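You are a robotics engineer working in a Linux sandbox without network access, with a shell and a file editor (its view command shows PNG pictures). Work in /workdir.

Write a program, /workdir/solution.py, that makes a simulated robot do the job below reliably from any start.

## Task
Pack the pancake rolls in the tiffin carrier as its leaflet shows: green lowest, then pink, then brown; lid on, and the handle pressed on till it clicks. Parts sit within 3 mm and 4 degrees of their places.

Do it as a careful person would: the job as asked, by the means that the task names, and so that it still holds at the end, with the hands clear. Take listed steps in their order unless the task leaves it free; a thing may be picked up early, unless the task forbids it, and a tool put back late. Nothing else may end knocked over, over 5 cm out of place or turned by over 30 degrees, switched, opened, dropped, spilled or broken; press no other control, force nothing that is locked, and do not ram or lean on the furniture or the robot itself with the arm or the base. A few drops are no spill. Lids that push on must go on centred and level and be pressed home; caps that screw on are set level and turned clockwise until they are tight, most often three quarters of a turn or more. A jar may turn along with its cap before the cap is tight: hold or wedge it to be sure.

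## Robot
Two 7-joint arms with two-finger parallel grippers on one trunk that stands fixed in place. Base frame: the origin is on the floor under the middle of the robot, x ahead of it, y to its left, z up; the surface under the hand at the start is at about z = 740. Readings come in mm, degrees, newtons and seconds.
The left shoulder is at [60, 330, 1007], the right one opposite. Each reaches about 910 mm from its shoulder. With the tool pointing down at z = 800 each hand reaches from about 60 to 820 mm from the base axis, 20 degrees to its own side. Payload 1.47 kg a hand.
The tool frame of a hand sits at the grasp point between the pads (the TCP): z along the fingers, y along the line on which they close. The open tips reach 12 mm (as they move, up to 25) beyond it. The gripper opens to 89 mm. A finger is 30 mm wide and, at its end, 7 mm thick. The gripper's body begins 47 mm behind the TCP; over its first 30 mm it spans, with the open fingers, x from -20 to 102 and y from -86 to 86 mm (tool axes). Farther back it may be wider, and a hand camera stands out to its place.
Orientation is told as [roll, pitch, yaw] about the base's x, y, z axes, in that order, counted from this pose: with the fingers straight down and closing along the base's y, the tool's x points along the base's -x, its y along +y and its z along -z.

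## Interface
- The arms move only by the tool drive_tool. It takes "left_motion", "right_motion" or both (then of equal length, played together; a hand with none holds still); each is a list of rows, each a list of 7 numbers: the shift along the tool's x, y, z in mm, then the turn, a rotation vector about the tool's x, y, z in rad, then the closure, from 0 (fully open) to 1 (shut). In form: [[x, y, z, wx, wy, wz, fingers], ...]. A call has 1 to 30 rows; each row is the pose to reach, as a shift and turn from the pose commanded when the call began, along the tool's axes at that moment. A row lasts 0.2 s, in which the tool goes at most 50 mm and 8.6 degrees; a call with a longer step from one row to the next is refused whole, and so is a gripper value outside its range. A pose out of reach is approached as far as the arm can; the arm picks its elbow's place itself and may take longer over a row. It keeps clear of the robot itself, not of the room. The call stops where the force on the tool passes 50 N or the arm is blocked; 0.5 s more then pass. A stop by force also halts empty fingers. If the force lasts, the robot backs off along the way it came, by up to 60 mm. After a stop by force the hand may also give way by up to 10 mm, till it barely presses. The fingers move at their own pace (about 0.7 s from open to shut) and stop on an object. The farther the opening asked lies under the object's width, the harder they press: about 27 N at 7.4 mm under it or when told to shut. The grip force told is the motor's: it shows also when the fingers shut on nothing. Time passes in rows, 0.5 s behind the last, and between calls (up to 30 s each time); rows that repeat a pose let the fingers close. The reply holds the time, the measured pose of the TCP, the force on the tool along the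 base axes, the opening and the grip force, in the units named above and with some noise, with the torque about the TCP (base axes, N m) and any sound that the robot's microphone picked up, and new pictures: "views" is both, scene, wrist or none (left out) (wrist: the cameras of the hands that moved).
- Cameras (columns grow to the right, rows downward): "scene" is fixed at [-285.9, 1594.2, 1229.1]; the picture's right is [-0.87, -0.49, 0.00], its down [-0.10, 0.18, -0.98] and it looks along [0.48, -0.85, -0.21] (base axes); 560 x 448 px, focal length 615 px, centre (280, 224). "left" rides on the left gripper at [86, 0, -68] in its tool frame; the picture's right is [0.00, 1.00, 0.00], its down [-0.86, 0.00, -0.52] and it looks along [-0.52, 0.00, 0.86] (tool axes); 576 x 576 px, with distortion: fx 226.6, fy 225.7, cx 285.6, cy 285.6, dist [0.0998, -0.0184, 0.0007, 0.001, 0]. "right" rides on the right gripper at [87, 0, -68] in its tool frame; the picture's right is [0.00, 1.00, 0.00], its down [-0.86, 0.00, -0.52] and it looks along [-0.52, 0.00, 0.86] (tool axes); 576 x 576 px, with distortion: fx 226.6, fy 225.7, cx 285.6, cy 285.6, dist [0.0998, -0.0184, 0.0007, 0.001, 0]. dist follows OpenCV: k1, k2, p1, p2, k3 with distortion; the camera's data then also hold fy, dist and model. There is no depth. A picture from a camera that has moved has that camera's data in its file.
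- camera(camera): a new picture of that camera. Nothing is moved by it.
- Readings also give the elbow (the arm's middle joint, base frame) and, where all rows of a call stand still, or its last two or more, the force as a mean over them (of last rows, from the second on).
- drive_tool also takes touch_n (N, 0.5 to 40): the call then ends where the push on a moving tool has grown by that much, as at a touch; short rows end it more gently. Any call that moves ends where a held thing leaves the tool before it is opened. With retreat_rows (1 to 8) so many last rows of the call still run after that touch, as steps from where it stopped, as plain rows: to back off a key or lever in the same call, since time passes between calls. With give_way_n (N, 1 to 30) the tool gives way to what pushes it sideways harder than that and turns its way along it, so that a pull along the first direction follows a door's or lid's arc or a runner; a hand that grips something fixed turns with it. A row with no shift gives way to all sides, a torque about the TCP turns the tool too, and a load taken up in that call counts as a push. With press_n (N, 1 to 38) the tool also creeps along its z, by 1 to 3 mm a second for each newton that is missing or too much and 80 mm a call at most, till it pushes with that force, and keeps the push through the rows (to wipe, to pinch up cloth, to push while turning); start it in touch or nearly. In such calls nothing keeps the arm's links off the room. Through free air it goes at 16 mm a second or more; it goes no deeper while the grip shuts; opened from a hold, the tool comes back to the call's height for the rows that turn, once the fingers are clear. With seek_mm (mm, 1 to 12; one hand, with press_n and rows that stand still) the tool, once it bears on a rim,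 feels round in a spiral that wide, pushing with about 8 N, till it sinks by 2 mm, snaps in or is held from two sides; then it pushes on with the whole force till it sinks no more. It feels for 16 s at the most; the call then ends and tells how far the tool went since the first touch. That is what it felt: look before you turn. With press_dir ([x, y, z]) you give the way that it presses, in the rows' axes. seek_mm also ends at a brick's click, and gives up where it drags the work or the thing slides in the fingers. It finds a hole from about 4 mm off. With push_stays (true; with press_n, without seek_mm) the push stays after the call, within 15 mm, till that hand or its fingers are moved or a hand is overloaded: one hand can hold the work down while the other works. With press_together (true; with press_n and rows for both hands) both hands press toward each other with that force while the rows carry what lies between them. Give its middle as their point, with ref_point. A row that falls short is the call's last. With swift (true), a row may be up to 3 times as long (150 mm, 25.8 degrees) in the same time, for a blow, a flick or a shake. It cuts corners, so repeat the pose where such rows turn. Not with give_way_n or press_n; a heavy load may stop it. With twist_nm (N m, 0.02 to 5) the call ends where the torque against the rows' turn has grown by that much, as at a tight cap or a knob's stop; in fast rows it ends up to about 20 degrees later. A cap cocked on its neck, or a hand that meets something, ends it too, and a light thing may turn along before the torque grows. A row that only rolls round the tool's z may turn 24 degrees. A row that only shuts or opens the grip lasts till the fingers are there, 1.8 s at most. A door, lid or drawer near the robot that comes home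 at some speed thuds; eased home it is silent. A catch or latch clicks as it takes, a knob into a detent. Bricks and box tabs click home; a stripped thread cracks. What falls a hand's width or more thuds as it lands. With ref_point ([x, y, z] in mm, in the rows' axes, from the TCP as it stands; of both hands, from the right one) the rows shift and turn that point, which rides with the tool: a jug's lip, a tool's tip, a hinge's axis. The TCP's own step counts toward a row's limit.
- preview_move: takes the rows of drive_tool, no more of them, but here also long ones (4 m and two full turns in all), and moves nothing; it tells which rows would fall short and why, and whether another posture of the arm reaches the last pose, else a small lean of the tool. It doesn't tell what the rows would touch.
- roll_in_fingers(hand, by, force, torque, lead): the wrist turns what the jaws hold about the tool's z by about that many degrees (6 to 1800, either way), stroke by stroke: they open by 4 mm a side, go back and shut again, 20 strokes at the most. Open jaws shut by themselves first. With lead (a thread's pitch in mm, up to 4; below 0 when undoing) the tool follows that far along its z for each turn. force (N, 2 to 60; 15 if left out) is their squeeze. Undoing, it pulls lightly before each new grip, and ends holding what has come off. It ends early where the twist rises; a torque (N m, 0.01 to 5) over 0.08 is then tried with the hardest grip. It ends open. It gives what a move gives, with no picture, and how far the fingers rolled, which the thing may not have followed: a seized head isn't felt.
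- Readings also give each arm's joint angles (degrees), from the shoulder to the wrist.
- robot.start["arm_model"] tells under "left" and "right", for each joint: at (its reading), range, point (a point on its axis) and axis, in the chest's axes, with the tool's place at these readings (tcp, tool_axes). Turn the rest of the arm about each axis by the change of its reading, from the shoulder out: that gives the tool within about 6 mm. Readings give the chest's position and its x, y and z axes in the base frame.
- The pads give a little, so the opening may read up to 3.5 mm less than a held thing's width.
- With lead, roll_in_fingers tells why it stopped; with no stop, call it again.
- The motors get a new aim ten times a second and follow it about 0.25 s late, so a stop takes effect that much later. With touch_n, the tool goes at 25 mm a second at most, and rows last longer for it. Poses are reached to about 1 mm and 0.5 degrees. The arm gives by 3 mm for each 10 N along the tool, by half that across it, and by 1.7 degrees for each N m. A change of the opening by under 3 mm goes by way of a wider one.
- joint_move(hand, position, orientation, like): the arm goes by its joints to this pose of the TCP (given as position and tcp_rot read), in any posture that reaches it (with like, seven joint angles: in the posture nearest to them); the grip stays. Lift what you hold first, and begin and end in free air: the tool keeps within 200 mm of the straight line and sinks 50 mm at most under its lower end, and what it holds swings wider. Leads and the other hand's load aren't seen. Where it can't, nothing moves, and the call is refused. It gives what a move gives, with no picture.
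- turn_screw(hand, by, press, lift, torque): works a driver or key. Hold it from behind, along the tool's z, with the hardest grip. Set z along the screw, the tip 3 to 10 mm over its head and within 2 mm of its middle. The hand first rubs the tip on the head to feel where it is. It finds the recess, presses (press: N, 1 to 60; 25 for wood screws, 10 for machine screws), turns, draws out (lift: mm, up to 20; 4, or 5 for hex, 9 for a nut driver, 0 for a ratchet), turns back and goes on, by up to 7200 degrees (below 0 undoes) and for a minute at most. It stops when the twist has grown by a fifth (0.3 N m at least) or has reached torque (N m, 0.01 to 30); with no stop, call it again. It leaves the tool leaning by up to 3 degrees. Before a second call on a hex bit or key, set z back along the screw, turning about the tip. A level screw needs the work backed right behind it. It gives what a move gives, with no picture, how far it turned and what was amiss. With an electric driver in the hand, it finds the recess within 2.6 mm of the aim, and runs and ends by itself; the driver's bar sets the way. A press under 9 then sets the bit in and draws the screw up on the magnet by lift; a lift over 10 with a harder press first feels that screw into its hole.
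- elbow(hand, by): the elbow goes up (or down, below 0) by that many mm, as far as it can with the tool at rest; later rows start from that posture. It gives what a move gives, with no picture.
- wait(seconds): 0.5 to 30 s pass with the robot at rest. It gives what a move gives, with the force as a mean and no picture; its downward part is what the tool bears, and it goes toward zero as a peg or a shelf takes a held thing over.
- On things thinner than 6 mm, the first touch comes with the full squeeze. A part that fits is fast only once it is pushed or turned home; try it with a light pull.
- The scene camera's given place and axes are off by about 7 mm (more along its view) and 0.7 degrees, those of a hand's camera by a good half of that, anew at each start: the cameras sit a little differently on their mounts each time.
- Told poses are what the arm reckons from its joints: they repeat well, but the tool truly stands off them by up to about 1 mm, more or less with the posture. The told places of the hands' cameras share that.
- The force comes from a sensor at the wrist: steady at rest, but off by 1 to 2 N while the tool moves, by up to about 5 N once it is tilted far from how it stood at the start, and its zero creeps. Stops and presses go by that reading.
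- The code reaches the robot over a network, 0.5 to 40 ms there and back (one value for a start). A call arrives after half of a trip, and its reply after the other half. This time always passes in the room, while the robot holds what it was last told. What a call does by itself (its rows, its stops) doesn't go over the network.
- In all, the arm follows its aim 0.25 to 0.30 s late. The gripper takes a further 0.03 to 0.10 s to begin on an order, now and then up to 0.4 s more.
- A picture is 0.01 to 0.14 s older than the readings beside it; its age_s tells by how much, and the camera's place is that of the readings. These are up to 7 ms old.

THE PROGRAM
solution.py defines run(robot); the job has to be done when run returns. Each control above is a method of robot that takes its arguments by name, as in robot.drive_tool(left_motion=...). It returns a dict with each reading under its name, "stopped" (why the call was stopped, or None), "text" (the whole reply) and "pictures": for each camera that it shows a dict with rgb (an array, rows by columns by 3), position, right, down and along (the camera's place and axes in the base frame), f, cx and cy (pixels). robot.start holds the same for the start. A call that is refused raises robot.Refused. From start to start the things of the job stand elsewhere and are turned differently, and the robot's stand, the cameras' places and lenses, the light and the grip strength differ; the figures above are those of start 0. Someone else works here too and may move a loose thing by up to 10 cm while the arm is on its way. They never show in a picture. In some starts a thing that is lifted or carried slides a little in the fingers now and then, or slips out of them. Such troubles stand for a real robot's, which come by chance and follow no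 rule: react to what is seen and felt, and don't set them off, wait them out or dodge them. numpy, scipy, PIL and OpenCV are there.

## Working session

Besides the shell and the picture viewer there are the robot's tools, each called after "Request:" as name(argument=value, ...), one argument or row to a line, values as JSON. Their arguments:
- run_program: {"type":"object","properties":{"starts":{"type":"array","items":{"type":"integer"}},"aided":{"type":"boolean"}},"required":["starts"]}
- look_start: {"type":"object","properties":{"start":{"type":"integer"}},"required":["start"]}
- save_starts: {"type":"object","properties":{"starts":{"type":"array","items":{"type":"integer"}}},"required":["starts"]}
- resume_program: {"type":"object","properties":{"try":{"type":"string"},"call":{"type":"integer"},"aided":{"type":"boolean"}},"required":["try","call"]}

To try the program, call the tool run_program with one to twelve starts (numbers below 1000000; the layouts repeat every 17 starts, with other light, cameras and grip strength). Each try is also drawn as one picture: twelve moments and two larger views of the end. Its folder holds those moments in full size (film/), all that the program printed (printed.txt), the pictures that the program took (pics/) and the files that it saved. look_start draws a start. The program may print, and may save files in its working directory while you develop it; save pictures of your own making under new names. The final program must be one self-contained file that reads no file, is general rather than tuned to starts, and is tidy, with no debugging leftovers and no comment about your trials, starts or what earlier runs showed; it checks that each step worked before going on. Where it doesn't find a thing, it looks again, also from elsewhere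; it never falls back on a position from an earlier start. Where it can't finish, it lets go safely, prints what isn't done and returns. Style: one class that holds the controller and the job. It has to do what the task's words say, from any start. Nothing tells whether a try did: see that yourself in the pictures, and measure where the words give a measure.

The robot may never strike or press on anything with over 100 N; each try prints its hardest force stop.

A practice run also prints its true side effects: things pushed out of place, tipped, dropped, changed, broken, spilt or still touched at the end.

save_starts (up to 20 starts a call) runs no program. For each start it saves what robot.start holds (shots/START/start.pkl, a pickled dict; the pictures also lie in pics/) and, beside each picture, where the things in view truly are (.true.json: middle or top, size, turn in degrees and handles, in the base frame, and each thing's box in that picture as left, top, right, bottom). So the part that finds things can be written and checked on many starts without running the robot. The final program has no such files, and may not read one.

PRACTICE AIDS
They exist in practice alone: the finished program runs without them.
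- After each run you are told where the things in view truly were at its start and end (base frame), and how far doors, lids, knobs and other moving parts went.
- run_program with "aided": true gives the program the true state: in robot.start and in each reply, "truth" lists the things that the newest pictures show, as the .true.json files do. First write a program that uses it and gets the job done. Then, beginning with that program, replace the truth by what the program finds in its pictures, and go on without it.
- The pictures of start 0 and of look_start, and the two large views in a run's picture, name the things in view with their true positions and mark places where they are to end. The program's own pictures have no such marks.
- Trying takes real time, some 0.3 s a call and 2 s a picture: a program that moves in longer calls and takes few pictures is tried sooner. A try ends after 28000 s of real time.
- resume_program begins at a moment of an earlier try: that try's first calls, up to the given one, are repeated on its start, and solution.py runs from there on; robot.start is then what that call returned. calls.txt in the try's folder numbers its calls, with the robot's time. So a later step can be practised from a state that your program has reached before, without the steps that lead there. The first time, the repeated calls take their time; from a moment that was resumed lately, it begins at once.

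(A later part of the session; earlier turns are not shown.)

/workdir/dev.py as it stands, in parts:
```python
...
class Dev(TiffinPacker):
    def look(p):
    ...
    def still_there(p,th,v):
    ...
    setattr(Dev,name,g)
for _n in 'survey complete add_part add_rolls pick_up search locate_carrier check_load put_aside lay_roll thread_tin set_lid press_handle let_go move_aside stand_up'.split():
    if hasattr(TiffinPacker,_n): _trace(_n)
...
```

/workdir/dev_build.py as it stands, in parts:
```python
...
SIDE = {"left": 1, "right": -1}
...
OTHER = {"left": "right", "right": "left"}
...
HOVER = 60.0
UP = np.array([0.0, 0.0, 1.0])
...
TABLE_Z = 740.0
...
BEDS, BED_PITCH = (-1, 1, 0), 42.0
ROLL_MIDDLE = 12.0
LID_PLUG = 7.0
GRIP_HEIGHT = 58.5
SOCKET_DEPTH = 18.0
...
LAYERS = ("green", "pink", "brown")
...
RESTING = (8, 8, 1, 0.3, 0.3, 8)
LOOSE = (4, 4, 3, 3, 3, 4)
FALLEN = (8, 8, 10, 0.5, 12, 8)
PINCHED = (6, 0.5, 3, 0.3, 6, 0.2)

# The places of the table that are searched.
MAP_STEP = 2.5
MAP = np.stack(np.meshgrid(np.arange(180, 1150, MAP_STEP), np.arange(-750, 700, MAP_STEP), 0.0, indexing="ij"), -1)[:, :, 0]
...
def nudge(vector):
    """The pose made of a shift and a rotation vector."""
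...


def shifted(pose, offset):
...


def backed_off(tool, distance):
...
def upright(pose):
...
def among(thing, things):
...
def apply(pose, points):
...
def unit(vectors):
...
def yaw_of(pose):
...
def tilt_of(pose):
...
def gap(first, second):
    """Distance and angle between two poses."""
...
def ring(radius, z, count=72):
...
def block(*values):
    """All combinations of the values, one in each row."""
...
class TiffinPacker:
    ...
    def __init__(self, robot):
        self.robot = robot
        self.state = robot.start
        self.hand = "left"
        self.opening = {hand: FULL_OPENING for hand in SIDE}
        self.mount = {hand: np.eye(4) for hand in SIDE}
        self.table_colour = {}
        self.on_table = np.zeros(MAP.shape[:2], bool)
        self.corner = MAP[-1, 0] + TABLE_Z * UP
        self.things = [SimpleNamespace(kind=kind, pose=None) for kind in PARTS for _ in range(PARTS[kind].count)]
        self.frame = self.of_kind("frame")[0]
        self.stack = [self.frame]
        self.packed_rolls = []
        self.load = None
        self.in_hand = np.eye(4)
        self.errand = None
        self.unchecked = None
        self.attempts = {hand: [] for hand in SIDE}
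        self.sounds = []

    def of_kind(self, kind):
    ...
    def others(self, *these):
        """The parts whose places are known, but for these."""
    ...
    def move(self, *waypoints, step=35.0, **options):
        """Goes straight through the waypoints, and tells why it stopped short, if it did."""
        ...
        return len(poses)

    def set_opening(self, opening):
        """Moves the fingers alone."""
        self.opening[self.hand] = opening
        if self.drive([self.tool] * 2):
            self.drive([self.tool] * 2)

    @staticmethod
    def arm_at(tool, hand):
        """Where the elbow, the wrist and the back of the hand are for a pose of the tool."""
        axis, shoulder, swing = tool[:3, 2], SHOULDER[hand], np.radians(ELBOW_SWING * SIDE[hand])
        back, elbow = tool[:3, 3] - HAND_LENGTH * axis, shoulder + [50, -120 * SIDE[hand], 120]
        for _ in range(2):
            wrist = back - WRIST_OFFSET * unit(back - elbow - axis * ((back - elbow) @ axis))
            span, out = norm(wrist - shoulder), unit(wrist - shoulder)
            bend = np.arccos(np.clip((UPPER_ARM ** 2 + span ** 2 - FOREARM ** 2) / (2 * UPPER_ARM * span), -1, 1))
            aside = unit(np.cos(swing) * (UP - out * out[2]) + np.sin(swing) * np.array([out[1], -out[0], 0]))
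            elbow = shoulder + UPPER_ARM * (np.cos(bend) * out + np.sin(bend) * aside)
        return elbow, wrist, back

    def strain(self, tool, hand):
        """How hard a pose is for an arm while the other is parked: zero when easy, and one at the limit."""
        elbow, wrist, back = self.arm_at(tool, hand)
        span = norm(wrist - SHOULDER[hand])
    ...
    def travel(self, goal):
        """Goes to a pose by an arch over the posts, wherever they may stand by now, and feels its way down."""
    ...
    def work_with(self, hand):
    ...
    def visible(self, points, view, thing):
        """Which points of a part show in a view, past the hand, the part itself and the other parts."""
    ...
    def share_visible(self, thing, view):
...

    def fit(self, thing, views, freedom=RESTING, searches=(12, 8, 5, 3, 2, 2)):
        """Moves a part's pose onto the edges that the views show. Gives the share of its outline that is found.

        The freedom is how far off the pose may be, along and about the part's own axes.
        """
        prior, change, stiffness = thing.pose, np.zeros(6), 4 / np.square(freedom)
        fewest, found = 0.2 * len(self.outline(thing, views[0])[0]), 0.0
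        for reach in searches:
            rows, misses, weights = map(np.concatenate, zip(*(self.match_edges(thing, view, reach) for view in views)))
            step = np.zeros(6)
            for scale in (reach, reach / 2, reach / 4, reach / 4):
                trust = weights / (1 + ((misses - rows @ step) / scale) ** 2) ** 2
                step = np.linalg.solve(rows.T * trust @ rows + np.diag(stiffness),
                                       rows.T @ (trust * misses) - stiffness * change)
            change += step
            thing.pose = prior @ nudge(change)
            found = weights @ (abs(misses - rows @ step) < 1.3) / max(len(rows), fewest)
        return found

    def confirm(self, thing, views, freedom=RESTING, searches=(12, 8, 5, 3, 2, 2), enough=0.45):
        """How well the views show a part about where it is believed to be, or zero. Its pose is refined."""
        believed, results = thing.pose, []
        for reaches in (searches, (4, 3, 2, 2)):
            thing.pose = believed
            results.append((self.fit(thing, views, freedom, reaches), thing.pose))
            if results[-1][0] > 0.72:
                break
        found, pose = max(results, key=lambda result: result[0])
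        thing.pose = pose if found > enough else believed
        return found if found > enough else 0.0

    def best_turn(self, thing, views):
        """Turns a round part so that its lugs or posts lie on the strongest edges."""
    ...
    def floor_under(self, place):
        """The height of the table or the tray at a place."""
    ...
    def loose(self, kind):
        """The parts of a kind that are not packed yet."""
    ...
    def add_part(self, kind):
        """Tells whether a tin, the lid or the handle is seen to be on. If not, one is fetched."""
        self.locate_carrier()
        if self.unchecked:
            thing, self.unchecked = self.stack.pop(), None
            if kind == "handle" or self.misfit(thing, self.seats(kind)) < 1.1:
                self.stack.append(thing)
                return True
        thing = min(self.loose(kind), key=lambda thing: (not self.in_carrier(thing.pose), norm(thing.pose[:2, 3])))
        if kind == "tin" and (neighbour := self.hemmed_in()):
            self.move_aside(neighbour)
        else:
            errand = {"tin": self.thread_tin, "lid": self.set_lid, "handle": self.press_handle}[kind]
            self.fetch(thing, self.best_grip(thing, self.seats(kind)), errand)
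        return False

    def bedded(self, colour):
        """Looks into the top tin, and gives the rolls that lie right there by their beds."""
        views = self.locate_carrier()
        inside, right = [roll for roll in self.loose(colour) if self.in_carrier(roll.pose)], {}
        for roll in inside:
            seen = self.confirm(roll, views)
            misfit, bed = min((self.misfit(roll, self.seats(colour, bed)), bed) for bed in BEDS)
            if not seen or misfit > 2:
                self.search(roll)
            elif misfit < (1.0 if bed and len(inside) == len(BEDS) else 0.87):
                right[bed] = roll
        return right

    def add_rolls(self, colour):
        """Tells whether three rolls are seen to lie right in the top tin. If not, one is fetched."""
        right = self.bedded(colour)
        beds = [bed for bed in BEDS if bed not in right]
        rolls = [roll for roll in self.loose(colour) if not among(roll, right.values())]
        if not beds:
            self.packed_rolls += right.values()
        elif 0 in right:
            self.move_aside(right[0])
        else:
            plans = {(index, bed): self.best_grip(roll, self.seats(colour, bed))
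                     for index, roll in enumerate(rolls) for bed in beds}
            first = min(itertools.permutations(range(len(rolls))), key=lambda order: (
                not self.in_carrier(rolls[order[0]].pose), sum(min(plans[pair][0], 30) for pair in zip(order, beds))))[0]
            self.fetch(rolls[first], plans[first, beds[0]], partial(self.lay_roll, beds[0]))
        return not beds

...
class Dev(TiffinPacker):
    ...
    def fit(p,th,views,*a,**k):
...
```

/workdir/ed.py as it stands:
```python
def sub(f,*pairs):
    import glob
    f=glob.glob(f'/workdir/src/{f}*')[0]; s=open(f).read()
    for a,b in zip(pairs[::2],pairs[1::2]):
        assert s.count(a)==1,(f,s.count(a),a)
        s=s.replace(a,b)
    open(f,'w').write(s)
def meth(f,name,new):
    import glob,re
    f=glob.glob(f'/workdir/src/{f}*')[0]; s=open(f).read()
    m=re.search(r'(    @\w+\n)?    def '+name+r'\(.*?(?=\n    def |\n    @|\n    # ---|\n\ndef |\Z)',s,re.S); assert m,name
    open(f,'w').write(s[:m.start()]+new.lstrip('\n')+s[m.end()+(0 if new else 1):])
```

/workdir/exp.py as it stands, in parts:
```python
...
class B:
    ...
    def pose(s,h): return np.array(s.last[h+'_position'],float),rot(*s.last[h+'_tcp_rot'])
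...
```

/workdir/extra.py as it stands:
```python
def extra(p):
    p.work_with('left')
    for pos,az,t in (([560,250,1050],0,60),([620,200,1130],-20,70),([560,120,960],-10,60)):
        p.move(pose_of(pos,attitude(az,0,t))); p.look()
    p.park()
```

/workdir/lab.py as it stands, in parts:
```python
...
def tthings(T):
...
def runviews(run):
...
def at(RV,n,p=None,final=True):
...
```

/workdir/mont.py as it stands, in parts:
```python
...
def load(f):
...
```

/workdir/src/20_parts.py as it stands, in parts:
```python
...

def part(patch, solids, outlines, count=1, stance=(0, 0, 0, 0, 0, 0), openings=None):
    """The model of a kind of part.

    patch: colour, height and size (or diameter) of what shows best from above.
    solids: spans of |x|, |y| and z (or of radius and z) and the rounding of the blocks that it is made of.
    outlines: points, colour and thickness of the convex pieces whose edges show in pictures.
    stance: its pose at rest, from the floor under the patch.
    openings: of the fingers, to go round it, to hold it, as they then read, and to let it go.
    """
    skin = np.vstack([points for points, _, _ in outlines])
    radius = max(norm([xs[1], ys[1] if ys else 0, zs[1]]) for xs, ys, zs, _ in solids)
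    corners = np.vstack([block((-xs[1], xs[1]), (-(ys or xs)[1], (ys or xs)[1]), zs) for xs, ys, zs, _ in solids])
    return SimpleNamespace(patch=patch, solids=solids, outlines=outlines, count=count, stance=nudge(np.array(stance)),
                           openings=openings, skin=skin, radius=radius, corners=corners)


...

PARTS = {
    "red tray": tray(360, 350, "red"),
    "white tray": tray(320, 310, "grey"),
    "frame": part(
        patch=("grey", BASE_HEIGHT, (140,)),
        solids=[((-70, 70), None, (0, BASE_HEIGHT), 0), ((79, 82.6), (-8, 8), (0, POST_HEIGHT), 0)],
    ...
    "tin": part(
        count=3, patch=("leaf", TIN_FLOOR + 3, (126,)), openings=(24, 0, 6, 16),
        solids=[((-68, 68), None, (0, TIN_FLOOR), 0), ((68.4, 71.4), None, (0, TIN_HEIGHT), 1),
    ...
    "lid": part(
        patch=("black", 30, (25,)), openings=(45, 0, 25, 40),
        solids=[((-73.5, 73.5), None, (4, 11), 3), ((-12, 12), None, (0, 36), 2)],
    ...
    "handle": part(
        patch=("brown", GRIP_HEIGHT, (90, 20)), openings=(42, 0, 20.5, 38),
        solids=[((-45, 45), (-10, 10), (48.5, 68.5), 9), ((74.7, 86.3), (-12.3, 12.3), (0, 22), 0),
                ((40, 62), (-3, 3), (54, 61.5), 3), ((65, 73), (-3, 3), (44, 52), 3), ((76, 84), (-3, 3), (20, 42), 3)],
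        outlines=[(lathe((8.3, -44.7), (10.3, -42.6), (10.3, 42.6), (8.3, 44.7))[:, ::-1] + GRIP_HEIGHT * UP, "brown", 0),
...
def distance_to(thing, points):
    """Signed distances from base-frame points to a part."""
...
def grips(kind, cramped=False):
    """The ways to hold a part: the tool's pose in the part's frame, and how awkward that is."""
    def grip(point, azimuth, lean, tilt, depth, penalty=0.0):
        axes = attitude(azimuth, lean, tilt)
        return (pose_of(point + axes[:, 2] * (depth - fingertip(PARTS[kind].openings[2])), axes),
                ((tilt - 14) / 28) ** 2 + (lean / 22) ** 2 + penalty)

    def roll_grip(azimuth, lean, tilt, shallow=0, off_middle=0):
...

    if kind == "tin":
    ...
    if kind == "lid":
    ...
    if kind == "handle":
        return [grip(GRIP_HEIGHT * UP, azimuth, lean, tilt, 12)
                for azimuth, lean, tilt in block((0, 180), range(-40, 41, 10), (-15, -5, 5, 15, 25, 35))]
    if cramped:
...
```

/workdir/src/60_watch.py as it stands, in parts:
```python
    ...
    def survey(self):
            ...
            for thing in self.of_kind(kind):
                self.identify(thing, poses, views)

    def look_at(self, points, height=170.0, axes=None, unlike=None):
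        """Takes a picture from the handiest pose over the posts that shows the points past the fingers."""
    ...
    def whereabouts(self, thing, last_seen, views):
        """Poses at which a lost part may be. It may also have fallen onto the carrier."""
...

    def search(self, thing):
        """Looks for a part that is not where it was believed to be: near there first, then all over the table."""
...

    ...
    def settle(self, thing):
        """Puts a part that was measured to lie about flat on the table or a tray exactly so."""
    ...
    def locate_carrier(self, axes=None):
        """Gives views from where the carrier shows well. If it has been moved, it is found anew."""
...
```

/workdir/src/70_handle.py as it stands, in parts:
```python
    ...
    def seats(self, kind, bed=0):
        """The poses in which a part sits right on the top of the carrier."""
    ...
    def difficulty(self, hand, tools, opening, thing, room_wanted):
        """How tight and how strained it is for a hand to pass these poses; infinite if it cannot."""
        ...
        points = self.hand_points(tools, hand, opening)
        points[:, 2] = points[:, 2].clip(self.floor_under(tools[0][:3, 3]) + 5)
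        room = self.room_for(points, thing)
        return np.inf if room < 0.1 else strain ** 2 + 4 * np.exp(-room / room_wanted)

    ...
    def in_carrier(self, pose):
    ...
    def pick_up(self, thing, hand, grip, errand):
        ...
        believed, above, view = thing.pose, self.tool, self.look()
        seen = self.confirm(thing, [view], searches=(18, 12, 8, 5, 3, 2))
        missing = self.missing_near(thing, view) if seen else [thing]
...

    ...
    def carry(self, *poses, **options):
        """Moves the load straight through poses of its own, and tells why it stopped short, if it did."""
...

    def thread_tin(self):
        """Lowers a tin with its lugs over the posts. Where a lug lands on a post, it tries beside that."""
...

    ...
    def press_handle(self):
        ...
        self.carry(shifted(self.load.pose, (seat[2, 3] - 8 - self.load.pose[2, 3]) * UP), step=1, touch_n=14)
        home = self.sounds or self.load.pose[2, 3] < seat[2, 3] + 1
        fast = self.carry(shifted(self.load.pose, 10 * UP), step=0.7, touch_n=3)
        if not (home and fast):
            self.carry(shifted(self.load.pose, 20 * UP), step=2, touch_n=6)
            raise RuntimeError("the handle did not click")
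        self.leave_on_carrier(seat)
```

```bash
cd /workdir && export OMP_NUM_THREADS=1 OPENBLAS_NUM_THREADS=1 && grep -h "seek_mm" runs/016_start*/log.txt | sed -E 's/.* J \[[^]]*\]//' | cut -c1-300; cat > t9.py <<'E'
from lab import *
rows=[]
for d in sorted(glob.glob('runs/016_start*')+glob.glob('runs/014_start*')):
    R=pickle.load(open(d+'/rec.pkl','rb'))
    for i,r in enumerate(R[1:-4],1):
        if r['load'] is None or R[i-1]['load'] is not None or r['things'][r['load']][0] not in LAYERS: continue
        j=r['load']
        if not (R[i+1]['load']==j==R[i+2]['load'] and R[i+3]['load'] is None): continue
        k=r['things'][j][0]
        def e(rec,pose):
            t=min([t for t in tthings(rec['truth']) if t.kind==k],key=lambda t:gap(t.pose,pose)[0])
            tool=rec['view'].tool; a=unit(tool[:3,0]*[1,1,0]); a=pose[:3,0]*np.sign(pose[:3,0]@a); x=(pose-t.pose)[:3,3]
            return [x@a,x[2],np.degrees(np.arcsin(a[2])),t.tilt]
        try: rows.append([int(d.split('start')[1]),r['view'].n,np.degrees(np.arcsin(r['view'].tool[2,0])),*e(r,r['things'][j][1]),*e(R[i+1],R[i+1]['things'][j][1]),*e(R[i+2],R[i+2]['things'][j][1])])
        except ValueError: pass
A=np.array(rows); A=A[np.argsort(A[:,2])]; np.set_printoptions(precision=1,threshold=10000); print(A)
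E
python t9.py
```

```text
 ['the right tool went since the first touch: [0.3, 1.5, -17.9]', 'heard: snap', 'stopped in row 5 (right hand): it sank and bears again, or is held from two sides; the commanded pose is now t']
 ['the right tool went since the first touch: [0.1, 1.5, -18.7]', 'heard: snap', 'stopped in row 5 (right hand): it sank and bears again, or is held from two sides; the commanded pose is now t']
 ['the right tool went since the first touch: [0.2, -0.3, -1.0]', 'heard: snap', 'stopped in row 5 (right hand): it sank and bears again, or is held from two sides; the commanded pose is now t']
[[  4.  350.   -0.3   0.   -0.1  -0.3   1.   -1.2  -1.5  18.8  25.   -1.   -0.6  -0.1   2. ]
 [  6.  421.   -0.3  -1.3   0.4  -0.3   1.   -1.2  -0.1  20.1  24.   -1.1  -0.4   0.1   1. ]
 [  2.  326.   -0.2   0.4  -0.1  -0.2   1.   -1.6  -1.9  19.8  25.   -0.6  -0.2   0.1   1. ]
 [  2.  373.   -0.1   0.7   0.9  -0.1   1.   -0.   -0.5  19.4  22.   -0.4  -0.8   0.2   1. ]
 [  2.  392.   -0.   -0.3  -0.6  -0.    2.   -2.8  -2.7  -0.2   2.   -2.6  -3.7   0.1   2. ]
 [ 26.  198.    0.   -0.4   0.8  -0.    0.   -1.2   1.5  -0.    1.   -1.4   2.   -0.1   1. ]
 [  9.  327.    9.5  -1.4  -0.2  -0.5   1.   -2.4  -0.7   0.4   2.   -1.7  -0.   -0.1   2. ]
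 [ 14.  345.    9.5  -0.1   0.1  -0.2   1.   -0.5   0.1  11.2  17.   -0.3   0.    0.2   2. ]
 [  9.  158.    9.6  -0.9  -0.4  -0.4   0.   -1.5  -0.3   0.2   1.   -1.5   0.4   0.    1. ]
 [  8.  311.    9.6  -0.5   0.9  -0.1   0.   -0.5   0.5  -0.2   1.    0.1   0.6   0.    1. ]
 [  4.  178.    9.7  -0.1   2.2  -0.3   5.   -0.4   1.3   0.2   6.   -0.1   2.   -0.    6. ]
 [  4.  330.    9.8  -1.6   0.8   0.1   2.   -1.1  -0.7   8.   16.   -1.5   0.1   0.3   2. ]
 [  5.  250.    9.8  -0.2   0.1  -0.2   1.    0.9   8.5  -0.   34.    1.7   9.7  -0.   40. ]
 [  2.  418.    9.8  -0.8  -1.1  -0.2   0.   -1.7  -2.5   9.8  10.   -1.   -0.7   0.1   0. ]
 [  2.  165.    9.8  -1.3  -0.5  -0.1   0.   -1.4   0.1  -0.1   1.   -0.7   0.9   0.1   1. ]
 [  6.  163.    9.9   0.6   0.5  -0.1   0.   -1.4  -0.2   0.2   0.   -1.1  -0.2  -0.1   1. ]
 [ 15.  185.    9.9   0.2  -0.3  -0.1   0.   -1.3  -0.5   0.    0.   -0.6  -1.    0.    0. ]
 [  5.  193.    9.9  -0.5  -0.1  -0.1   0.    0.5  -0.6   0.1   0.   -0.3  -0.7  -0.    0. ]
 [  4.  374.    9.9  -0.2   0.   -0.1   0.   -2.1  -1.2  10.3  12.   -2.   -0.4   0.    1. ]
 [  5.  155.    9.9   0.7   0.1  -0.1   1.    0.   -0.2  -0.2   1.    0.4  -0.5   0.3   1. ]
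 [ 14.  369.    9.9   0.6  -0.4  -0.1   1.   -1.1   0.5   8.6  10.   -0.6   0.5  -0.    1. ]
 [ 14.  264.   10.    0.3   0.5   0.    0.   -0.5   0.3  -0.    0.    0.2  -0.3  -0.1   0. ]
 [  8.  256.   10.    0.1  -0.2   0.    0.   -0.   -0.5  -0.2   1.    0.    0.1   0.2   1. ]
 [  0.  162.   10.   -0.4   0.3   0.    0.   -1.8  -1.   -0.1   1.   -1.5  -0.6   0.3   0. ]
 [  5.  295.   10.1  -1.6  -0.9   0.1   0.   -2.5   0.5   0.1   1.   -2.3   0.1   0.    1. ]
 [  8.  152.   10.1  -1.1   0.2   0.1   1.   -1.3  -0.9  -0.1   1.   -0.4  -0.3  -0.2   1. ]
 [ 15.  357.   10.2   0.3   0.4   0.2   1.   55.7 182.4  11.1  36.   -1.2  49.5  -0.2   0. ]
 [ 14.  158.   10.2   0.6   0.5   0.2   1.   -0.7  -0.2   0.1   0.   -0.8   0.2   0.    0. ]
 [  2.  271.   10.2   1.5  -0.4   0.2   1.    0.5  -0.7   0.1   1.    0.3   0.    0.2   1. ]
 [  6.  276.   10.3   2.   -0.1   0.3   1.   -0.6  -0.1   0.    0.   -0.7  -0.4   0.1   0. ]
 [ 26.  377.   18.2  -0.    2.1  -0.1   4.   -1.    2.4   2.3  12.   -1.2   2.2   0.1   6. ]
 [  6.  336.   18.3  -1.4   0.6  -0.    3.   -1.8   0.    0.1   3.   -1.5  -0.5  -0.1   3. ]
 [ 14.  323.   18.3  -0.1   0.   -0.    2.   -0.5  -0.1  -0.1   4.   -0.8  -0.1  -0.2   4. ]
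 [  9.  136.   18.4   0.8  -0.5  -0.    0.    0.7   0.7   0.3   1.    1.6   0.7  -0.2   1. ]
 [ 26.  275.   18.4  -1.3  -0.1   0.1   1.   -1.3  -0.3   0.    2.   -1.4   0.1   0.2   2. ]
 [  5.  300.   18.4  -0.2   0.1   0.1   4.   -0.7  -0.2  16.8  19.   -0.8   0.2   0.2   4. ]
 [  6.  510.   18.5 128.6  44.4  -0.5   1.  -79.8 108.6  16.4   0.   -0.6  50.4  -0.4   0. ]
 [  5.  351.   18.8  -1.3  -0.5  -0.2   0.   -1.2  -0.3  16.6  16.   -1.7  -0.2  -0.2   1. ]
 [ 26.  173.   18.8  -1.7  -0.2  -0.2   4.   -1.   -1.5   0.4   1.   -1.9  -2.   -0.    1. ]
 [ 26.  403.   18.9  -1.2   0.3  -0.1   0.   -1.5  -1.    2.3   1.   -1.   -1.1  -0.2   1. ]
 [ 26.  299.   19.   -1.    0.    0.    0.   -1.3  -0.7   1.1   1.   -1.    0.1   0.1   1. ]
 [  4.  273.   19.2   0.6  -0.3   0.2   0.    0.4  -0.1   0.    1.    0.1  -0.7   0.    1. ]
 [ 14.  115.   23.5  -1.    3.5  -0.2   6.   -0.2   1.7  -0.1   8.    0.2   1.4   0.1   8. ]
 [  5.  318.   23.7  -0.7   0.7  -0.    2.   -1.5   2.2   0.2   6.   -1.5   2.7  -0.4   7. ]
 [  8.  236.   23.7  -0.1   0.6  -0.4   1.   -0.1   1.3   0.5   1.   -0.6   0.8  -0.1   1. ]
 [ 15.  136.   23.9   0.    0.4  -0.2   1.    0.1   0.2   0.1   2.   -0.5   0.    0.    1. ]
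 [  5.  111.   23.9   0.1   0.7  -0.2   3.    0.1  -0.8  -0.    4.   -0.1  -0.6   0.1   4. ]
 [ 15.  237.   23.9  -0.1   0.3  -0.2   1.   -0.8   0.9   0.2   1.   -0.9   1.    0.    1. ]
 [ 14.  140.   23.9  -0.2   0.6  -0.2   2.    0.3  -0.6   0.3   3.   -0.1  -1.2  -0.2   3. ]
 [  2.  251.   23.9   0.6   0.7  -0.2   2.    0.5   0.1  -0.2   2.    0.3   0.8   0.1   2. ]
 [  5.  205.   23.9  -0.4   0.6  -0.2   3.   -0.5  -0.3   0.1   3.   -0.6  -0.7  -0.3   3. ]
 [  6.  136.   24.    2.    1.3  -0.1   3.   -0.5   1.    0.4   3.   -0.9   1.1  -0.3   3. ]
 [ 12.  188.   24.   -0.2  -0.5  -0.2   1.   -0.3  -0.5   0.3   1.   -0.2  -0.8  -0.1   1. ]
 [  5.  115.   24.   -1.2   0.9  -0.2   3.   -1.   -0.1   0.6   3.   -0.8   0.1   0.    3. ]
 [ 26.  248.   24.   -0.1  -0.1  -0.1   2.   -1.   -0.6  -0.4   2.   -0.5  -0.7   0.    2. ]
 [  2.  139.   24.    0.9  -0.5  -0.1   3.   -0.2  -0.6  -0.3   4.    0.3  -0.5   0.1   4. ]
 [ 26.  135.   24.    0.8   0.7  -0.1   1.   -1.3   0.8  -0.4   4.   -1.4   1.2  -0.2   4. ]
 [ 14.  214.   24.    0.5   0.4  -0.1   2.   -0.4  -0.4   0.    3.    0.1   0.5   0.    3. ]
 [  9.  301.   24.   -1.    0.5   0.2   0.   -0.7   0.2  -0.2   1.   -0.2   0.5  -0.    1. ]
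 [  6.  215.   24.   -1.2   0.9  -0.1   4.    0.    0.7   0.4   3.    0.4   0.2  -0.3   3. ]
 [  8.  105.   24.   -0.1  -0.2  -0.1   1.   -1.   -0.5   0.1   1.   -0.3  -1.1   0.1   1. ]
 [  8.  214.   24.    0.9  -0.2  -0.1   1.    1.    1.1   0.2   4.    0.6   1.2  -0.2   4. ]
 [  6.  244.   24.    2.5   0.9  -0.1   4.   -1.    1.   -0.1   3.    0.    0.4   0.    4. ]
 [  2.  230.   24.   -0.1   1.   -0.1   2.   -0.2   0.    0.2   2.    0.   -0.5  -0.2   3. ]
 [  9.  207.   24.1   1.7  -0.   -0.1   1.    1.2   0.2   0.1   2.    0.6   0.4   0.2   2. ]
 [ 15.  263.   24.1  -0.1   0.4   0.    1.   -0.2  -0.8   0.3   1.   -0.3  -0.8   0.2   1. ]
 [ 15.  160.   24.1  -1.2   0.4  -0.    0.   -1.8  -0.6  -0.    1.   -1.9  -0.8   0.3   1. ]
 [ 14.  240.   24.1  -2.    0.3   0.    3.    0.4   0.4   0.5   3.    0.1  -0.3  -0.1   3. ]
 [ 12.  161.   24.1  -3.5   0.3  -0.1   1.   -2.4  -1.2  -0.    1.   -2.5   0.7   0.1   2. ]
 [  4.  228.   24.1   0.3   0.6  -0.1   3.   -0.2   0.7  -0.1   3.   -0.2  -0.1  -0.    3. ]
 [  6.  108.   24.2  -0.2   0.4   0.1   3.   -1.9  -0.9  -0.1   3.   -1.8  -0.4  -0.1   4. ]
 [  8.  132.   24.2  -0.9  -0.1   0.1   1.   -0.6  -0.5   0.4   3.   -0.7  -0.2  -0.2   2. ]
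 [  0.  139.   24.2  -0.1  -0.3  -0.    1.   -1.6  -1.2   0.6   2.   -1.5  -1.4  -0.2   1. ]
 [ 26.  111.   24.2   0.5   3.    0.1   4.    0.3   1.5   0.1   6.    0.9   1.9  -0.3   6. ]
 [  2.  117.   24.2  -1.    1.1   0.1   1.   -0.2   0.4  -0.1   2.   -0.1   1.5   0.2   2. ]
 [  4.  130.   24.2  -0.4   0.8   0.    3.    0.5   0.4  -0.2   3.    0.3  -0.5  -0.2   3. ]
 [  0.  115.   24.3  -1.1  -0.1   0.1   1.   -1.2  -0.9  -0.1   3.   -1.5  -0.5  -0.1   3. ]
 [  5.  227.   24.3   0.6   2.    0.2   4.    0.    0.2  -0.1   4.    0.8   0.   -0.    4. ]
 [  9.  114.   24.4  -0.6   0.6   0.2   1.    0.   -0.3   0.1   1.    0.2  -0.3   0.    1. ]
 [  5.  250.   24.4  -0.2   0.6   0.2   2.   -1.5  -0.8  -0.2   2.   -0.6  -0.4   0.1   3. ]
 [  4.  249.   24.4  -0.2   0.4  -0.2   1.   -0.9  -0.1   0.5   1.   -1.   -0.7  -0.1   1. ]
 [  5.  271.   24.5   0.6   0.2   0.3   2.    0.3  -0.8   0.    2.   -0.5  -1.1  -0.1   2. ]
 [  0.  216.   24.5  -0.2   0.3   0.3   1.   -0.2  -0.3   0.1   1.   -0.6  -0.9   0.1   1. ]
 [  4.  155.   24.6   1.4   0.3   0.4   2.    0.5   0.2  -0.3   3.    0.5   0.1   0.1   3. ]
 [  5.  134.   29.7   0.6   1.7  -0.1   4.   -0.2   0.1  -0.1   4.   -0.7   0.2   0.2   4. ]
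 [ 15.  432.   29.9   1.6   5.7   0.  177.    0.3   4.   -0.2 172.    0.3   4.    0.2 172. ]
 [ 26.  355.   29.9   0.7   0.3   0.1   1.    0.1  -0.2  -0.1   2.   -0.3  -0.1  -0.2   2. ]
 [  5.  171.   35.   -1.4   0.5  -0.1   3.   -1.   -0.9   0.    3.   -0.5  -0.5  -0.1   4. ]]
```

```bash
cd /workdir && export OMP_NUM_THREADS=1 OPENBLAS_NUM_THREADS=1 && grep -c "close_on" src/70_handle.py && cat > t10.py <<'E'
from lab import *
import lab
C=[]
for d in sorted(glob.glob('runs/016_start*')):
    RV=runviews(d[5:]); N=sorted(RV); R=[RV[n][0] for n in N]
    for i,r in enumerate(R[1:-4],1):
        if r['load'] is None or R[i-1]['load'] is not None or r['things'][r['load']][0] not in LAYERS: continue
        j=r['load']
        if not (R[i+1]['load']==j==R[i+2]['load'] and R[i+3]['load'] is None): continue
        p,v=at(RV,N[i]); q,w=at(RV,N[i+2])
        t=[min([t for t in x.truth if t.kind==p.load.kind],key=lambda t:gap(t.pose,y.load.pose)[0]) for x,y in ((v,p),(w,q))]
        if gap(t[1].pose,q.load.pose)[0]>6 or t[1].tilt>20: continue
        C.append((p,v,q,w,t,p.load.pose))
print(len(C))
def skin(cut,wide=13.0):
    section = ring(1, 0, 32)[:, :2]
    section = np.sign(section) * abs(section) ** 0.86 * [wide, 12.3]
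    profile = ((27.7, 1.0), (33.3, 0.9), (36.0, 0.7), (37.3, 0.4))
    return np.vstack([np.c_[np.full(32, end * (x-cut)), section * scale] for x, scale in profile for end in (1, -1)])
def e(pose,t,v):
    a=pose[:3,0]*np.sign(pose[:2,0]@v.tool[:2,0]); x=(pose-t.pose)[:3,3]; return [x@a,x[2]]
for cut,fr in ((0,PINCHED),(.6,PINCHED),(.6,(6,.5,1.5,.3,3,.2)),(.6,(3,.5,.7,.3,2,.2)),(.6,(1,.5,.4,.3,1,.2))):
    for k in LAYERS: PARTS[k].outlines=[(skin(cut),k,0)]
    E=[]
    for p,v,q,w,t,pose in C:
        p.load.pose=pose; s=p.confirm(p.load,[v],fr,(24,16,10,6,4,3,2),enough=.3)
        q.load.pose=w.tool@inv(v.tool)@p.load.pose; s2=q.confirm(q.load,[w],fr,(24,16,10,6,4,3,2),enough=.3)
        E.append(e(pose,t[0],v)+e(p.load.pose,t[0],v)+e(q.load.pose,t[1],w)+[s,s2])
    E=np.array(E); print(cut,fr,E.mean(0),E.std(0),abs(E[:,4]).max())
E
time python t10.py
```

```text
2
57
0 (6, 0.5, 3, 0.3, 6, 0.2) [-0.09  0.44 -0.36 -0.16 -0.25 -0.16  0.61  0.69] [0.93 0.81 0.89 0.85 0.79 1.03 0.08 0.09] 2.3257983525292896
0.6 (6, 0.5, 3, 0.3, 6, 0.2) [-0.09  0.44  0.19  0.42  0.33  0.5   0.62  0.67] [0.93 0.81 0.88 0.88 0.79 1.   0.08 0.09] 1.970541058983379
0.6 (6, 0.5, 1.5, 0.3, 3, 0.2) [-0.09  0.44  0.16  0.52  0.38  0.78  0.6   0.65] [0.93 0.81 0.88 0.75 0.71 0.89 0.08 0.09] 1.8850602215599959
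0.6 (3, 0.5, 0.7, 0.3, 2, 0.2) [-0.09  0.44  0.17  0.46  0.33  0.65  0.58  0.63] [0.93 0.81 0.82 0.79 0.71 0.94 0.08 0.1 ] 2.113171223906612
0.6 (1, 0.5, 0.4, 0.3, 1, 0.2) [-0.09  0.44  0.05  0.44 -0.06  0.62  0.56  0.58] [0.93 0.81 0.85 0.81 0.68 0.96 0.1  0.16] 1.669158345313604
real	0m40.570s
user	0m39.480s
sys	0m0.772s
```

```bash
cd /workdir && export OMP_NUM_THREADS=1 OPENBLAS_NUM_THREADS=1 && cat > /tmp/e.py <<'E'
import sys; sys.path.insert(0,'/workdir')
from ed import *
sub('10','''FALLEN = (8, 8, 10, 0.5, 12, 8)
PINCHED = (6, 0.5, 3, 0.3, 6, 0.2)''','''FALLEN = (8, 8, 10, 10, 10, 8)
ROLLED = (8, 8, 10, 0.5, 12, 8)
PINCHED = (4, 0.5, 2, 0.3, 5, 0.2)''')
sub('20','((27.7, 1.0), (33.3, 0.9), (36.0, 0.7), (37.3, 0.4))','((27.4, 1.0), (33.0, 0.9), (35.7, 0.7), (37.0, 0.4))',
'stance=(0, 0, 0, 0, 0, 0), openings=None):','stance=(0, 0, 0, 0, 0, 0), falls=(), openings=None):',
'''    openings: of the''','''    falls: other poses in which it may lie after a fall.
    openings: of the''',
'''                           openings=openings, skin''','''                           falls=[nudge(np.array(fall)) for fall in falls], openings=openings, skin''',
'''PARTS = {''','''PROPPED = [(0, 0, 17, *tilt) for tilt in ring(14, 0, 6)]

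PARTS = {''',
'openings=(24, 0, 6, 16),','falls=PROPPED, openings=(24, 0, 6, 16),',
'openings=(45, 0, 25, 40),','falls=PROPPED, openings=(45, 0, 25, 40),',
'''openings=(42, 0, 20.5, 38),
''','''openings=(42, 0, 20.5, 38),
        falls=[(0, 0, 13, 93, 0, 0), (0, 0, 13, -93, 0, 0)],
''')
meth('50','identify','''
    def identify(self, thing, poses, views, freedom=RESTING):
        """Takes the pose that the part's outline bears out best and that no twin has. Tells whether there is one."""
        def taken(pose):
            return any(distance_to(twin, pose[:3, 3]) < 4 for twin in self.others(thing) if twin.kind == thing.kind)

        def hidden(view):
            core = apply(thing.pose, block((-20, 0, 20), [0], [0]))
            return self.share_visible(thing, view) < 0.25 or (
                thing.kind in LAYERS and not self.visible(core, view, thing).any())

        chosen, most = None, 0.0
        for pose in itertools.filterfalse(taken, poses):
            thing.pose = pose
            best = sorted(views, key=lambda view: -self.share_visible(thing, view) / gap(view.camera, pose)[0])[:3]
            if hidden(best[0]):
                continue
            if thing.kind in ("frame", "tin") and self.fit(thing, best, freedom) > 0.2:
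                self.best_turn(thing, best)
            found = self.confirm(thing, best, freedom, enough=0.5)
            if found > most + 0.1 and not taken(thing.pose):
                chosen, most = thing.pose, found
            if most > 0.7:
                break
        thing.pose = chosen
        return chosen is not None
''')
sub('60','''    def search(self''','''    @staticmethod
    def fallen(kind, poses, view):
        """Poses of a fallen part that have its patch on the same lines of sight as the given ones."""
        eye, patch = view.camera[:3, 3], PARTS[kind].patch[1] * UP
        for pose, fall in itertools.product(poses, PARTS[kind].falls):
            seen, lying = apply(pose, patch) - eye, apply(pose @ fall, patch) - eye
            yield shifted(pose @ fall, seen * lying[2] / seen[2] - lying)

    def search(self''')
E
python /tmp/e.py; cat > t11.py <<'E'
from lab import *
import time
RV=runviews('016_start3'); V=[]
for n in [n for n in RV if n>=85]:
    p,v=at(RV,n); p.load=None; p.on_table=(MAP[...,0]<p.corner[0])&(MAP[...,0]>p.corner[0]-750)&(MAP[...,1]>p.corner[1])
    th=min(p.of_kind('tin'),key=lambda t:-1e9 if t.pose is None else -t.pose[2,3]); th.pose=None
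    P=p.whereabouts(th,None,[v]); P=[q for q in P if not any(distance_to(o,q[:3,3])<4 for o in p.others() if o.kind=='tin')]
    for name,Q in (('flat',P),('falls',list(p.fallen('tin',P[:4],v)))):
        t=time.time(); ok=p.identify(th,Q,[v],FALLEN)
        print(n,name,len(Q),ok,'%.1fs'%(time.time()-t),*([apply(th.pose,[0,0,22.5]),'%.1f %.1f'%(yaw_of(th.pose),tilt_of(th.pose)),'%.2f'%p.fit(th,[v],FALLEN,(2,))] if ok else []))
E
python t11.py
```

```text
85 flat 1 True 0.9s [575.46 236.46 786.02] 49.5 16.9 0.79
85 falls 6 True 4.3s [575.46 236.46 786.02] 49.5 16.9 0.79
87 flat 5 False 2.8s
87 falls 24 False 11.4s
89 flat 8 False 5.5s
89 falls 24 True 3.0s [574.51 237.34 787.11] 49.6 17.2 0.96
92 flat 3 False 2.0s
92 falls 18 True 13.6s [583.79 230.87 779.56] 54.5 11.2 0.54
96 flat 3 False 2.2s
96 falls 18 True 4.4s [575.13 237.71 786.56] 49.5 16.9 0.77
98 flat 2 True 0.8s [569.4  227.51 772.42] 50.7 13.7 0.75
98 falls 12 True 4.2s [574.28 238.08 785.59] 49.5 16.2 0.78
100 flat 4 False 2.7s
100 falls 24 False 15.3s
103 flat 8 False 4.9s
103 falls 24 True 4.0s [576.29 235.54 788.25] 49.9 17.3 0.91
110 flat 2 False 1.3s
110 falls 12 False 8.3s
115 flat 3 False 1.3s
115 falls 18 False 12.8s
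```

```bash
cd /workdir && export OMP_NUM_THREADS=1 OPENBLAS_NUM_THREADS=1 && cat > /tmp/e.py <<'E'
import sys; sys.path.insert(0,'/workdir')
from ed import *
meth('60','search','''
    def spot(self, thing, place, last_seen):
        """Looks for a part around a place, and gives two views of it if it is there."""
        views, stacked = [self.look_at(place + ring(140, 0, 24), height=340)], among(thing, self.stack)
        poses = self.whereabouts(thing, last_seen, views)
        falls = [] if stacked else self.fallen(thing.kind, poses[:4], views[0])
        if self.identify(thing, poses, views) or self.identify(thing, falls, views, FALLEN):
            with suppress(RuntimeError):
                views.append(self.look_at(apply(thing.pose, PARTS[thing.kind].corners), unlike=views[0]))
            freedom = RESTING if stacked else ROLLED if thing.kind in LAYERS else FALLEN
            if self.confirm(thing, views, freedom, WIDE_SEARCH, enough=0.35):
                self.settle(thing)
                return views
        thing.pose = None
        return None

    def search(self, thing):
        """Looks for a part that is not where it was believed to be: near there first, then all over the table."""
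        places = [] if thing.pose is None else [np.r_[thing.pose[:2, 3], TABLE_Z]]
        places += sorted(block((430, 680), (-330, -100, 130, 400), [TABLE_Z]),
                         key=lambda place: norm(place - (places or [self.tool[:3, 3]])[0]))
        last_seen, thing.pose = thing.pose, None
        for place in places:
            with suppress(RuntimeError):
                if not self.load and place[1] * SIDE[self.hand] < -300:
                    self.work_with(OTHER[self.hand])
                if views := self.spot(thing, place, last_seen):
                    return views
        raise LookupError(f"the {thing.kind} is nowhere to be seen")
''')
sub('10','''# The places of''','''# How many pixels to either side of an outline its edges are sought, round by round.
SEARCH = (12, 8, 5, 3, 2, 2)
WIDE_SEARCH = (18, 12, 8, 5, 3, 2)

# The places of''','ROLL_MIDDLE = 12.0\n','ROLL_MIDDLE = 12.0\nASTRIDE_OPENING = 20.0\n')
sub('50','''freedom=RESTING, searches=(12, 8, 5, 3, 2, 2)):''','''freedom=RESTING, searches=SEARCH):''','searches=(12, 8, 5, 3, 2, 2), enough','searches=SEARCH, enough')
sub('70','searches=(18, 12, 8, 5, 3, 2)','searches=WIDE_SEARCH',
'''        points[:, 2] = points[:, 2].clip(self.floor_under(tools[0][:3, 3]) + 5)
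''','''        points[:, 2] += (self.floor_under(tools[0][:3, 3]) + 5 - points[:, 2]).clip(0, 8)
''',
'''    def thread_tin(self):''','''    def ease_roll(self, roll, bed):
        """Rests the fingertips astride a roll that lies a little off its seat, and slides it there."""
        def cost(way):
            hand, (grip, awkward) = way
            tools = [backed_off(roll.pose @ grip, distance) for distance in (8, 25, HOVER)]
            return awkward + self.difficulty(hand, tools, ASTRIDE_OPENING, roll, 2.0)

        hand, (grip, _) = way = min(itertools.product(SIDE, grips(roll.kind)), key=cost)
        if cost(way) == np.inf:
            raise RuntimeError(f"no hand gets at the {roll.kind}")
        self.work_with(hand)
        self.opening[hand] = ASTRIDE_OPENING
        self.travel(backed_off(roll.pose @ grip, HOVER))
        above, tool = self.tool, roll.pose @ grip
        if not self.still_there(roll, self.look()):
            raise RuntimeError("the carrier has been moved")
        seat = min(self.seats(roll.kind, bed), key=lambda seat: gap(seat, roll.pose)[1])
        slide = shifted(seat, (roll.pose - seat)[2, 3] * UP) @ inv(upright(roll.pose))
        if not self.move(backed_off(tool, 20), step=4, touch_n=2) and self.move(tool, step=0.5, touch_n=1.2):
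            pressing = backed_off(self.tool, -0.8)
            self.move(pressing, slide @ pressing, step=0.6, touch_n=4)
        self.move(above, step=10)

    def thread_tin(self):''',
'''        home = self.sounds or self.load.pose[2, 3] < seat[2, 3] + 1
        fast = self.carry(shifted(self.load.pose, 10 * UP), step=0.7, touch_n=3)
        if not (home and fast):
            self.carry(shifted(self.load.pose, 20 * UP), step=2, touch_n=6)
''','''        fast = self.carry(shifted(self.load.pose, 28 * UP), step=1, touch_n=3)
        if not fast or self.load.pose[2, 3] > seat[2, 3] + (5 if self.sounds else 1):
''')
sub('20','''        return [grip(GRIP_HEIGHT * UP, azimuth, lean, tilt, 12)
                for azimuth, lean, tilt in block((0, 180), range(-40, 41, 10), (-15, -5, 5, 15, 25, 35))]''',
'''        leans = (-90, -80, -70, *range(-40, 41, 10), 70, 80, 90)
        return [grip(GRIP_HEIGHT * UP, azimuth, lean, tilt, 12 if abs(lean) < 45 else 2.5)
                for azimuth, lean, tilt in block((0, 180), leans, (-15, -5, 5, 15, 25, 35))]''')
sub('30','''        self.sounds = []
''','''        self.eased = []
        self.sounds = []
''')
meth('80','bedded','''
    def bedded(self, colour):
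        """Looks into the top tin, and gives the rolls that lie there, each with its misfit and its nearest bed."""
        views, found = self.locate_carrier(), []
        for roll in [roll for roll in self.loose(colour) if self.in_carrier(roll.pose)]:
            seen = self.confirm(roll, views)
            misfit, bed = min((self.misfit(roll, self.seats(colour, bed)), bed) for bed in BEDS)
            if seen and misfit < 2.5:
                found.append((roll, misfit, bed))
            else:
                self.search(roll)
        return found
''')
sub('80','''        right = self.bedded(colour)
''','''        right = {}
        for roll, misfit, bed in self.bedded(colour):
            if misfit > 0.7 and self.eased.count((colour, bed)) < 4:
                self.eased.append((colour, bed))
                self.ease_roll(roll, bed)
                return False
            if misfit < 1:
                right[bed] = roll
''','''        thing = min(self.loose(kind), key=lambda thing: (not self.in_carrier(thing.pose), norm(thing.pose[:2, 3])))
''','''        thing = min(self.loose(kind), key=lambda thing: (
            not self.in_carrier(thing.pose), tilt_of(thing.pose) < 5, norm(thing.pose[:2, 3])))
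''','If not, one is fetched."""\n        right','If not, one is eased or fetched."""\n        right')
s=open('dev.py').read().replace('move_aside stand_up','move_aside ease_roll'); open('dev.py','w').write(s)
E
python /tmp/e.py; python resume.py 016_start8 340 && python -c "import solution"
```

```text
(no output)
```

Request:
resume_program(
  try="016_start8",
  call=340,
  aided=true,
)

```text
start 8: the program ran to its end; ended at 827 s after 117 calls; force stops 0; side effects: none; picture: runs/024_start8/film.png
truly, at the start (base frame, mm): carrier frame middle [609.0, 61.0, 830.0], turned -84.0 degrees; enamel tin middle [543.0, 280.0, 766.0], turned -135.0 degrees; green pancake roll middle [725.0, 33.0, 752.0], turned -105.0 degrees; green pancake roll middle [367.0, -233.0, 752.0], turned 36.0 degrees; green pancake roll middle [523.0, -238.0, 756.0], turned -25.0 degrees; enamel tin middle [543.0, 460.0, 766.0], turned -135.0 degrees; pink pancake roll middle [542.0, -111.0, 756.0], turned -179.0 degrees; pink pancake roll middle [630.0, -350.0, 756.0], turned -25.0 degrees; pink pancake roll middle [456.0, 11.0, 752.0], turned 72.0 degrees; enamel tin middle [717.0, 280.0, 766.0], turned -135.0 degrees; brown pancake roll middle [542.0, -415.0, 752.0], turned 128.0 degrees; brown pancake roll middle [640.0, -95.0, 756.0], turned 158.0 degrees; brown pancake roll middle [654.0, -245.0, 756.0], turned 165.0 degrees; enamel lid middle [717.0, 460.0, 762.0], turned -90.0 degrees; carrier handle middle [728.0, -220.0, 778.0], turned -90.0 degrees; white parts tray middle [618.0, -220.0, 746.0], turned -90.0 degrees
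truly, at the end (base frame, mm): carrier frame middle [549.0, 71.0, 830.0], turned -95.0 degrees; enamel tin middle [550.0, 70.0, 767.0], turned 85.0 degrees; enamel tin middle [550.0, 71.0, 812.0], turned 85.0 degrees; enamel tin middle [550.0, 71.0, 857.0], turned 86.0 degrees; enamel lid middle [550.0, 71.0, 891.0], turned -140.0 degrees; carrier handle middle [549.0, 71.0, 936.0], turned -94.0 degrees; red parts tray middle [630.0, 370.0, 746.0], turned -90.0 degrees; white parts tray middle [618.0, -220.0, 746.0], turned -90.0 degrees
The carrier is packed.
```

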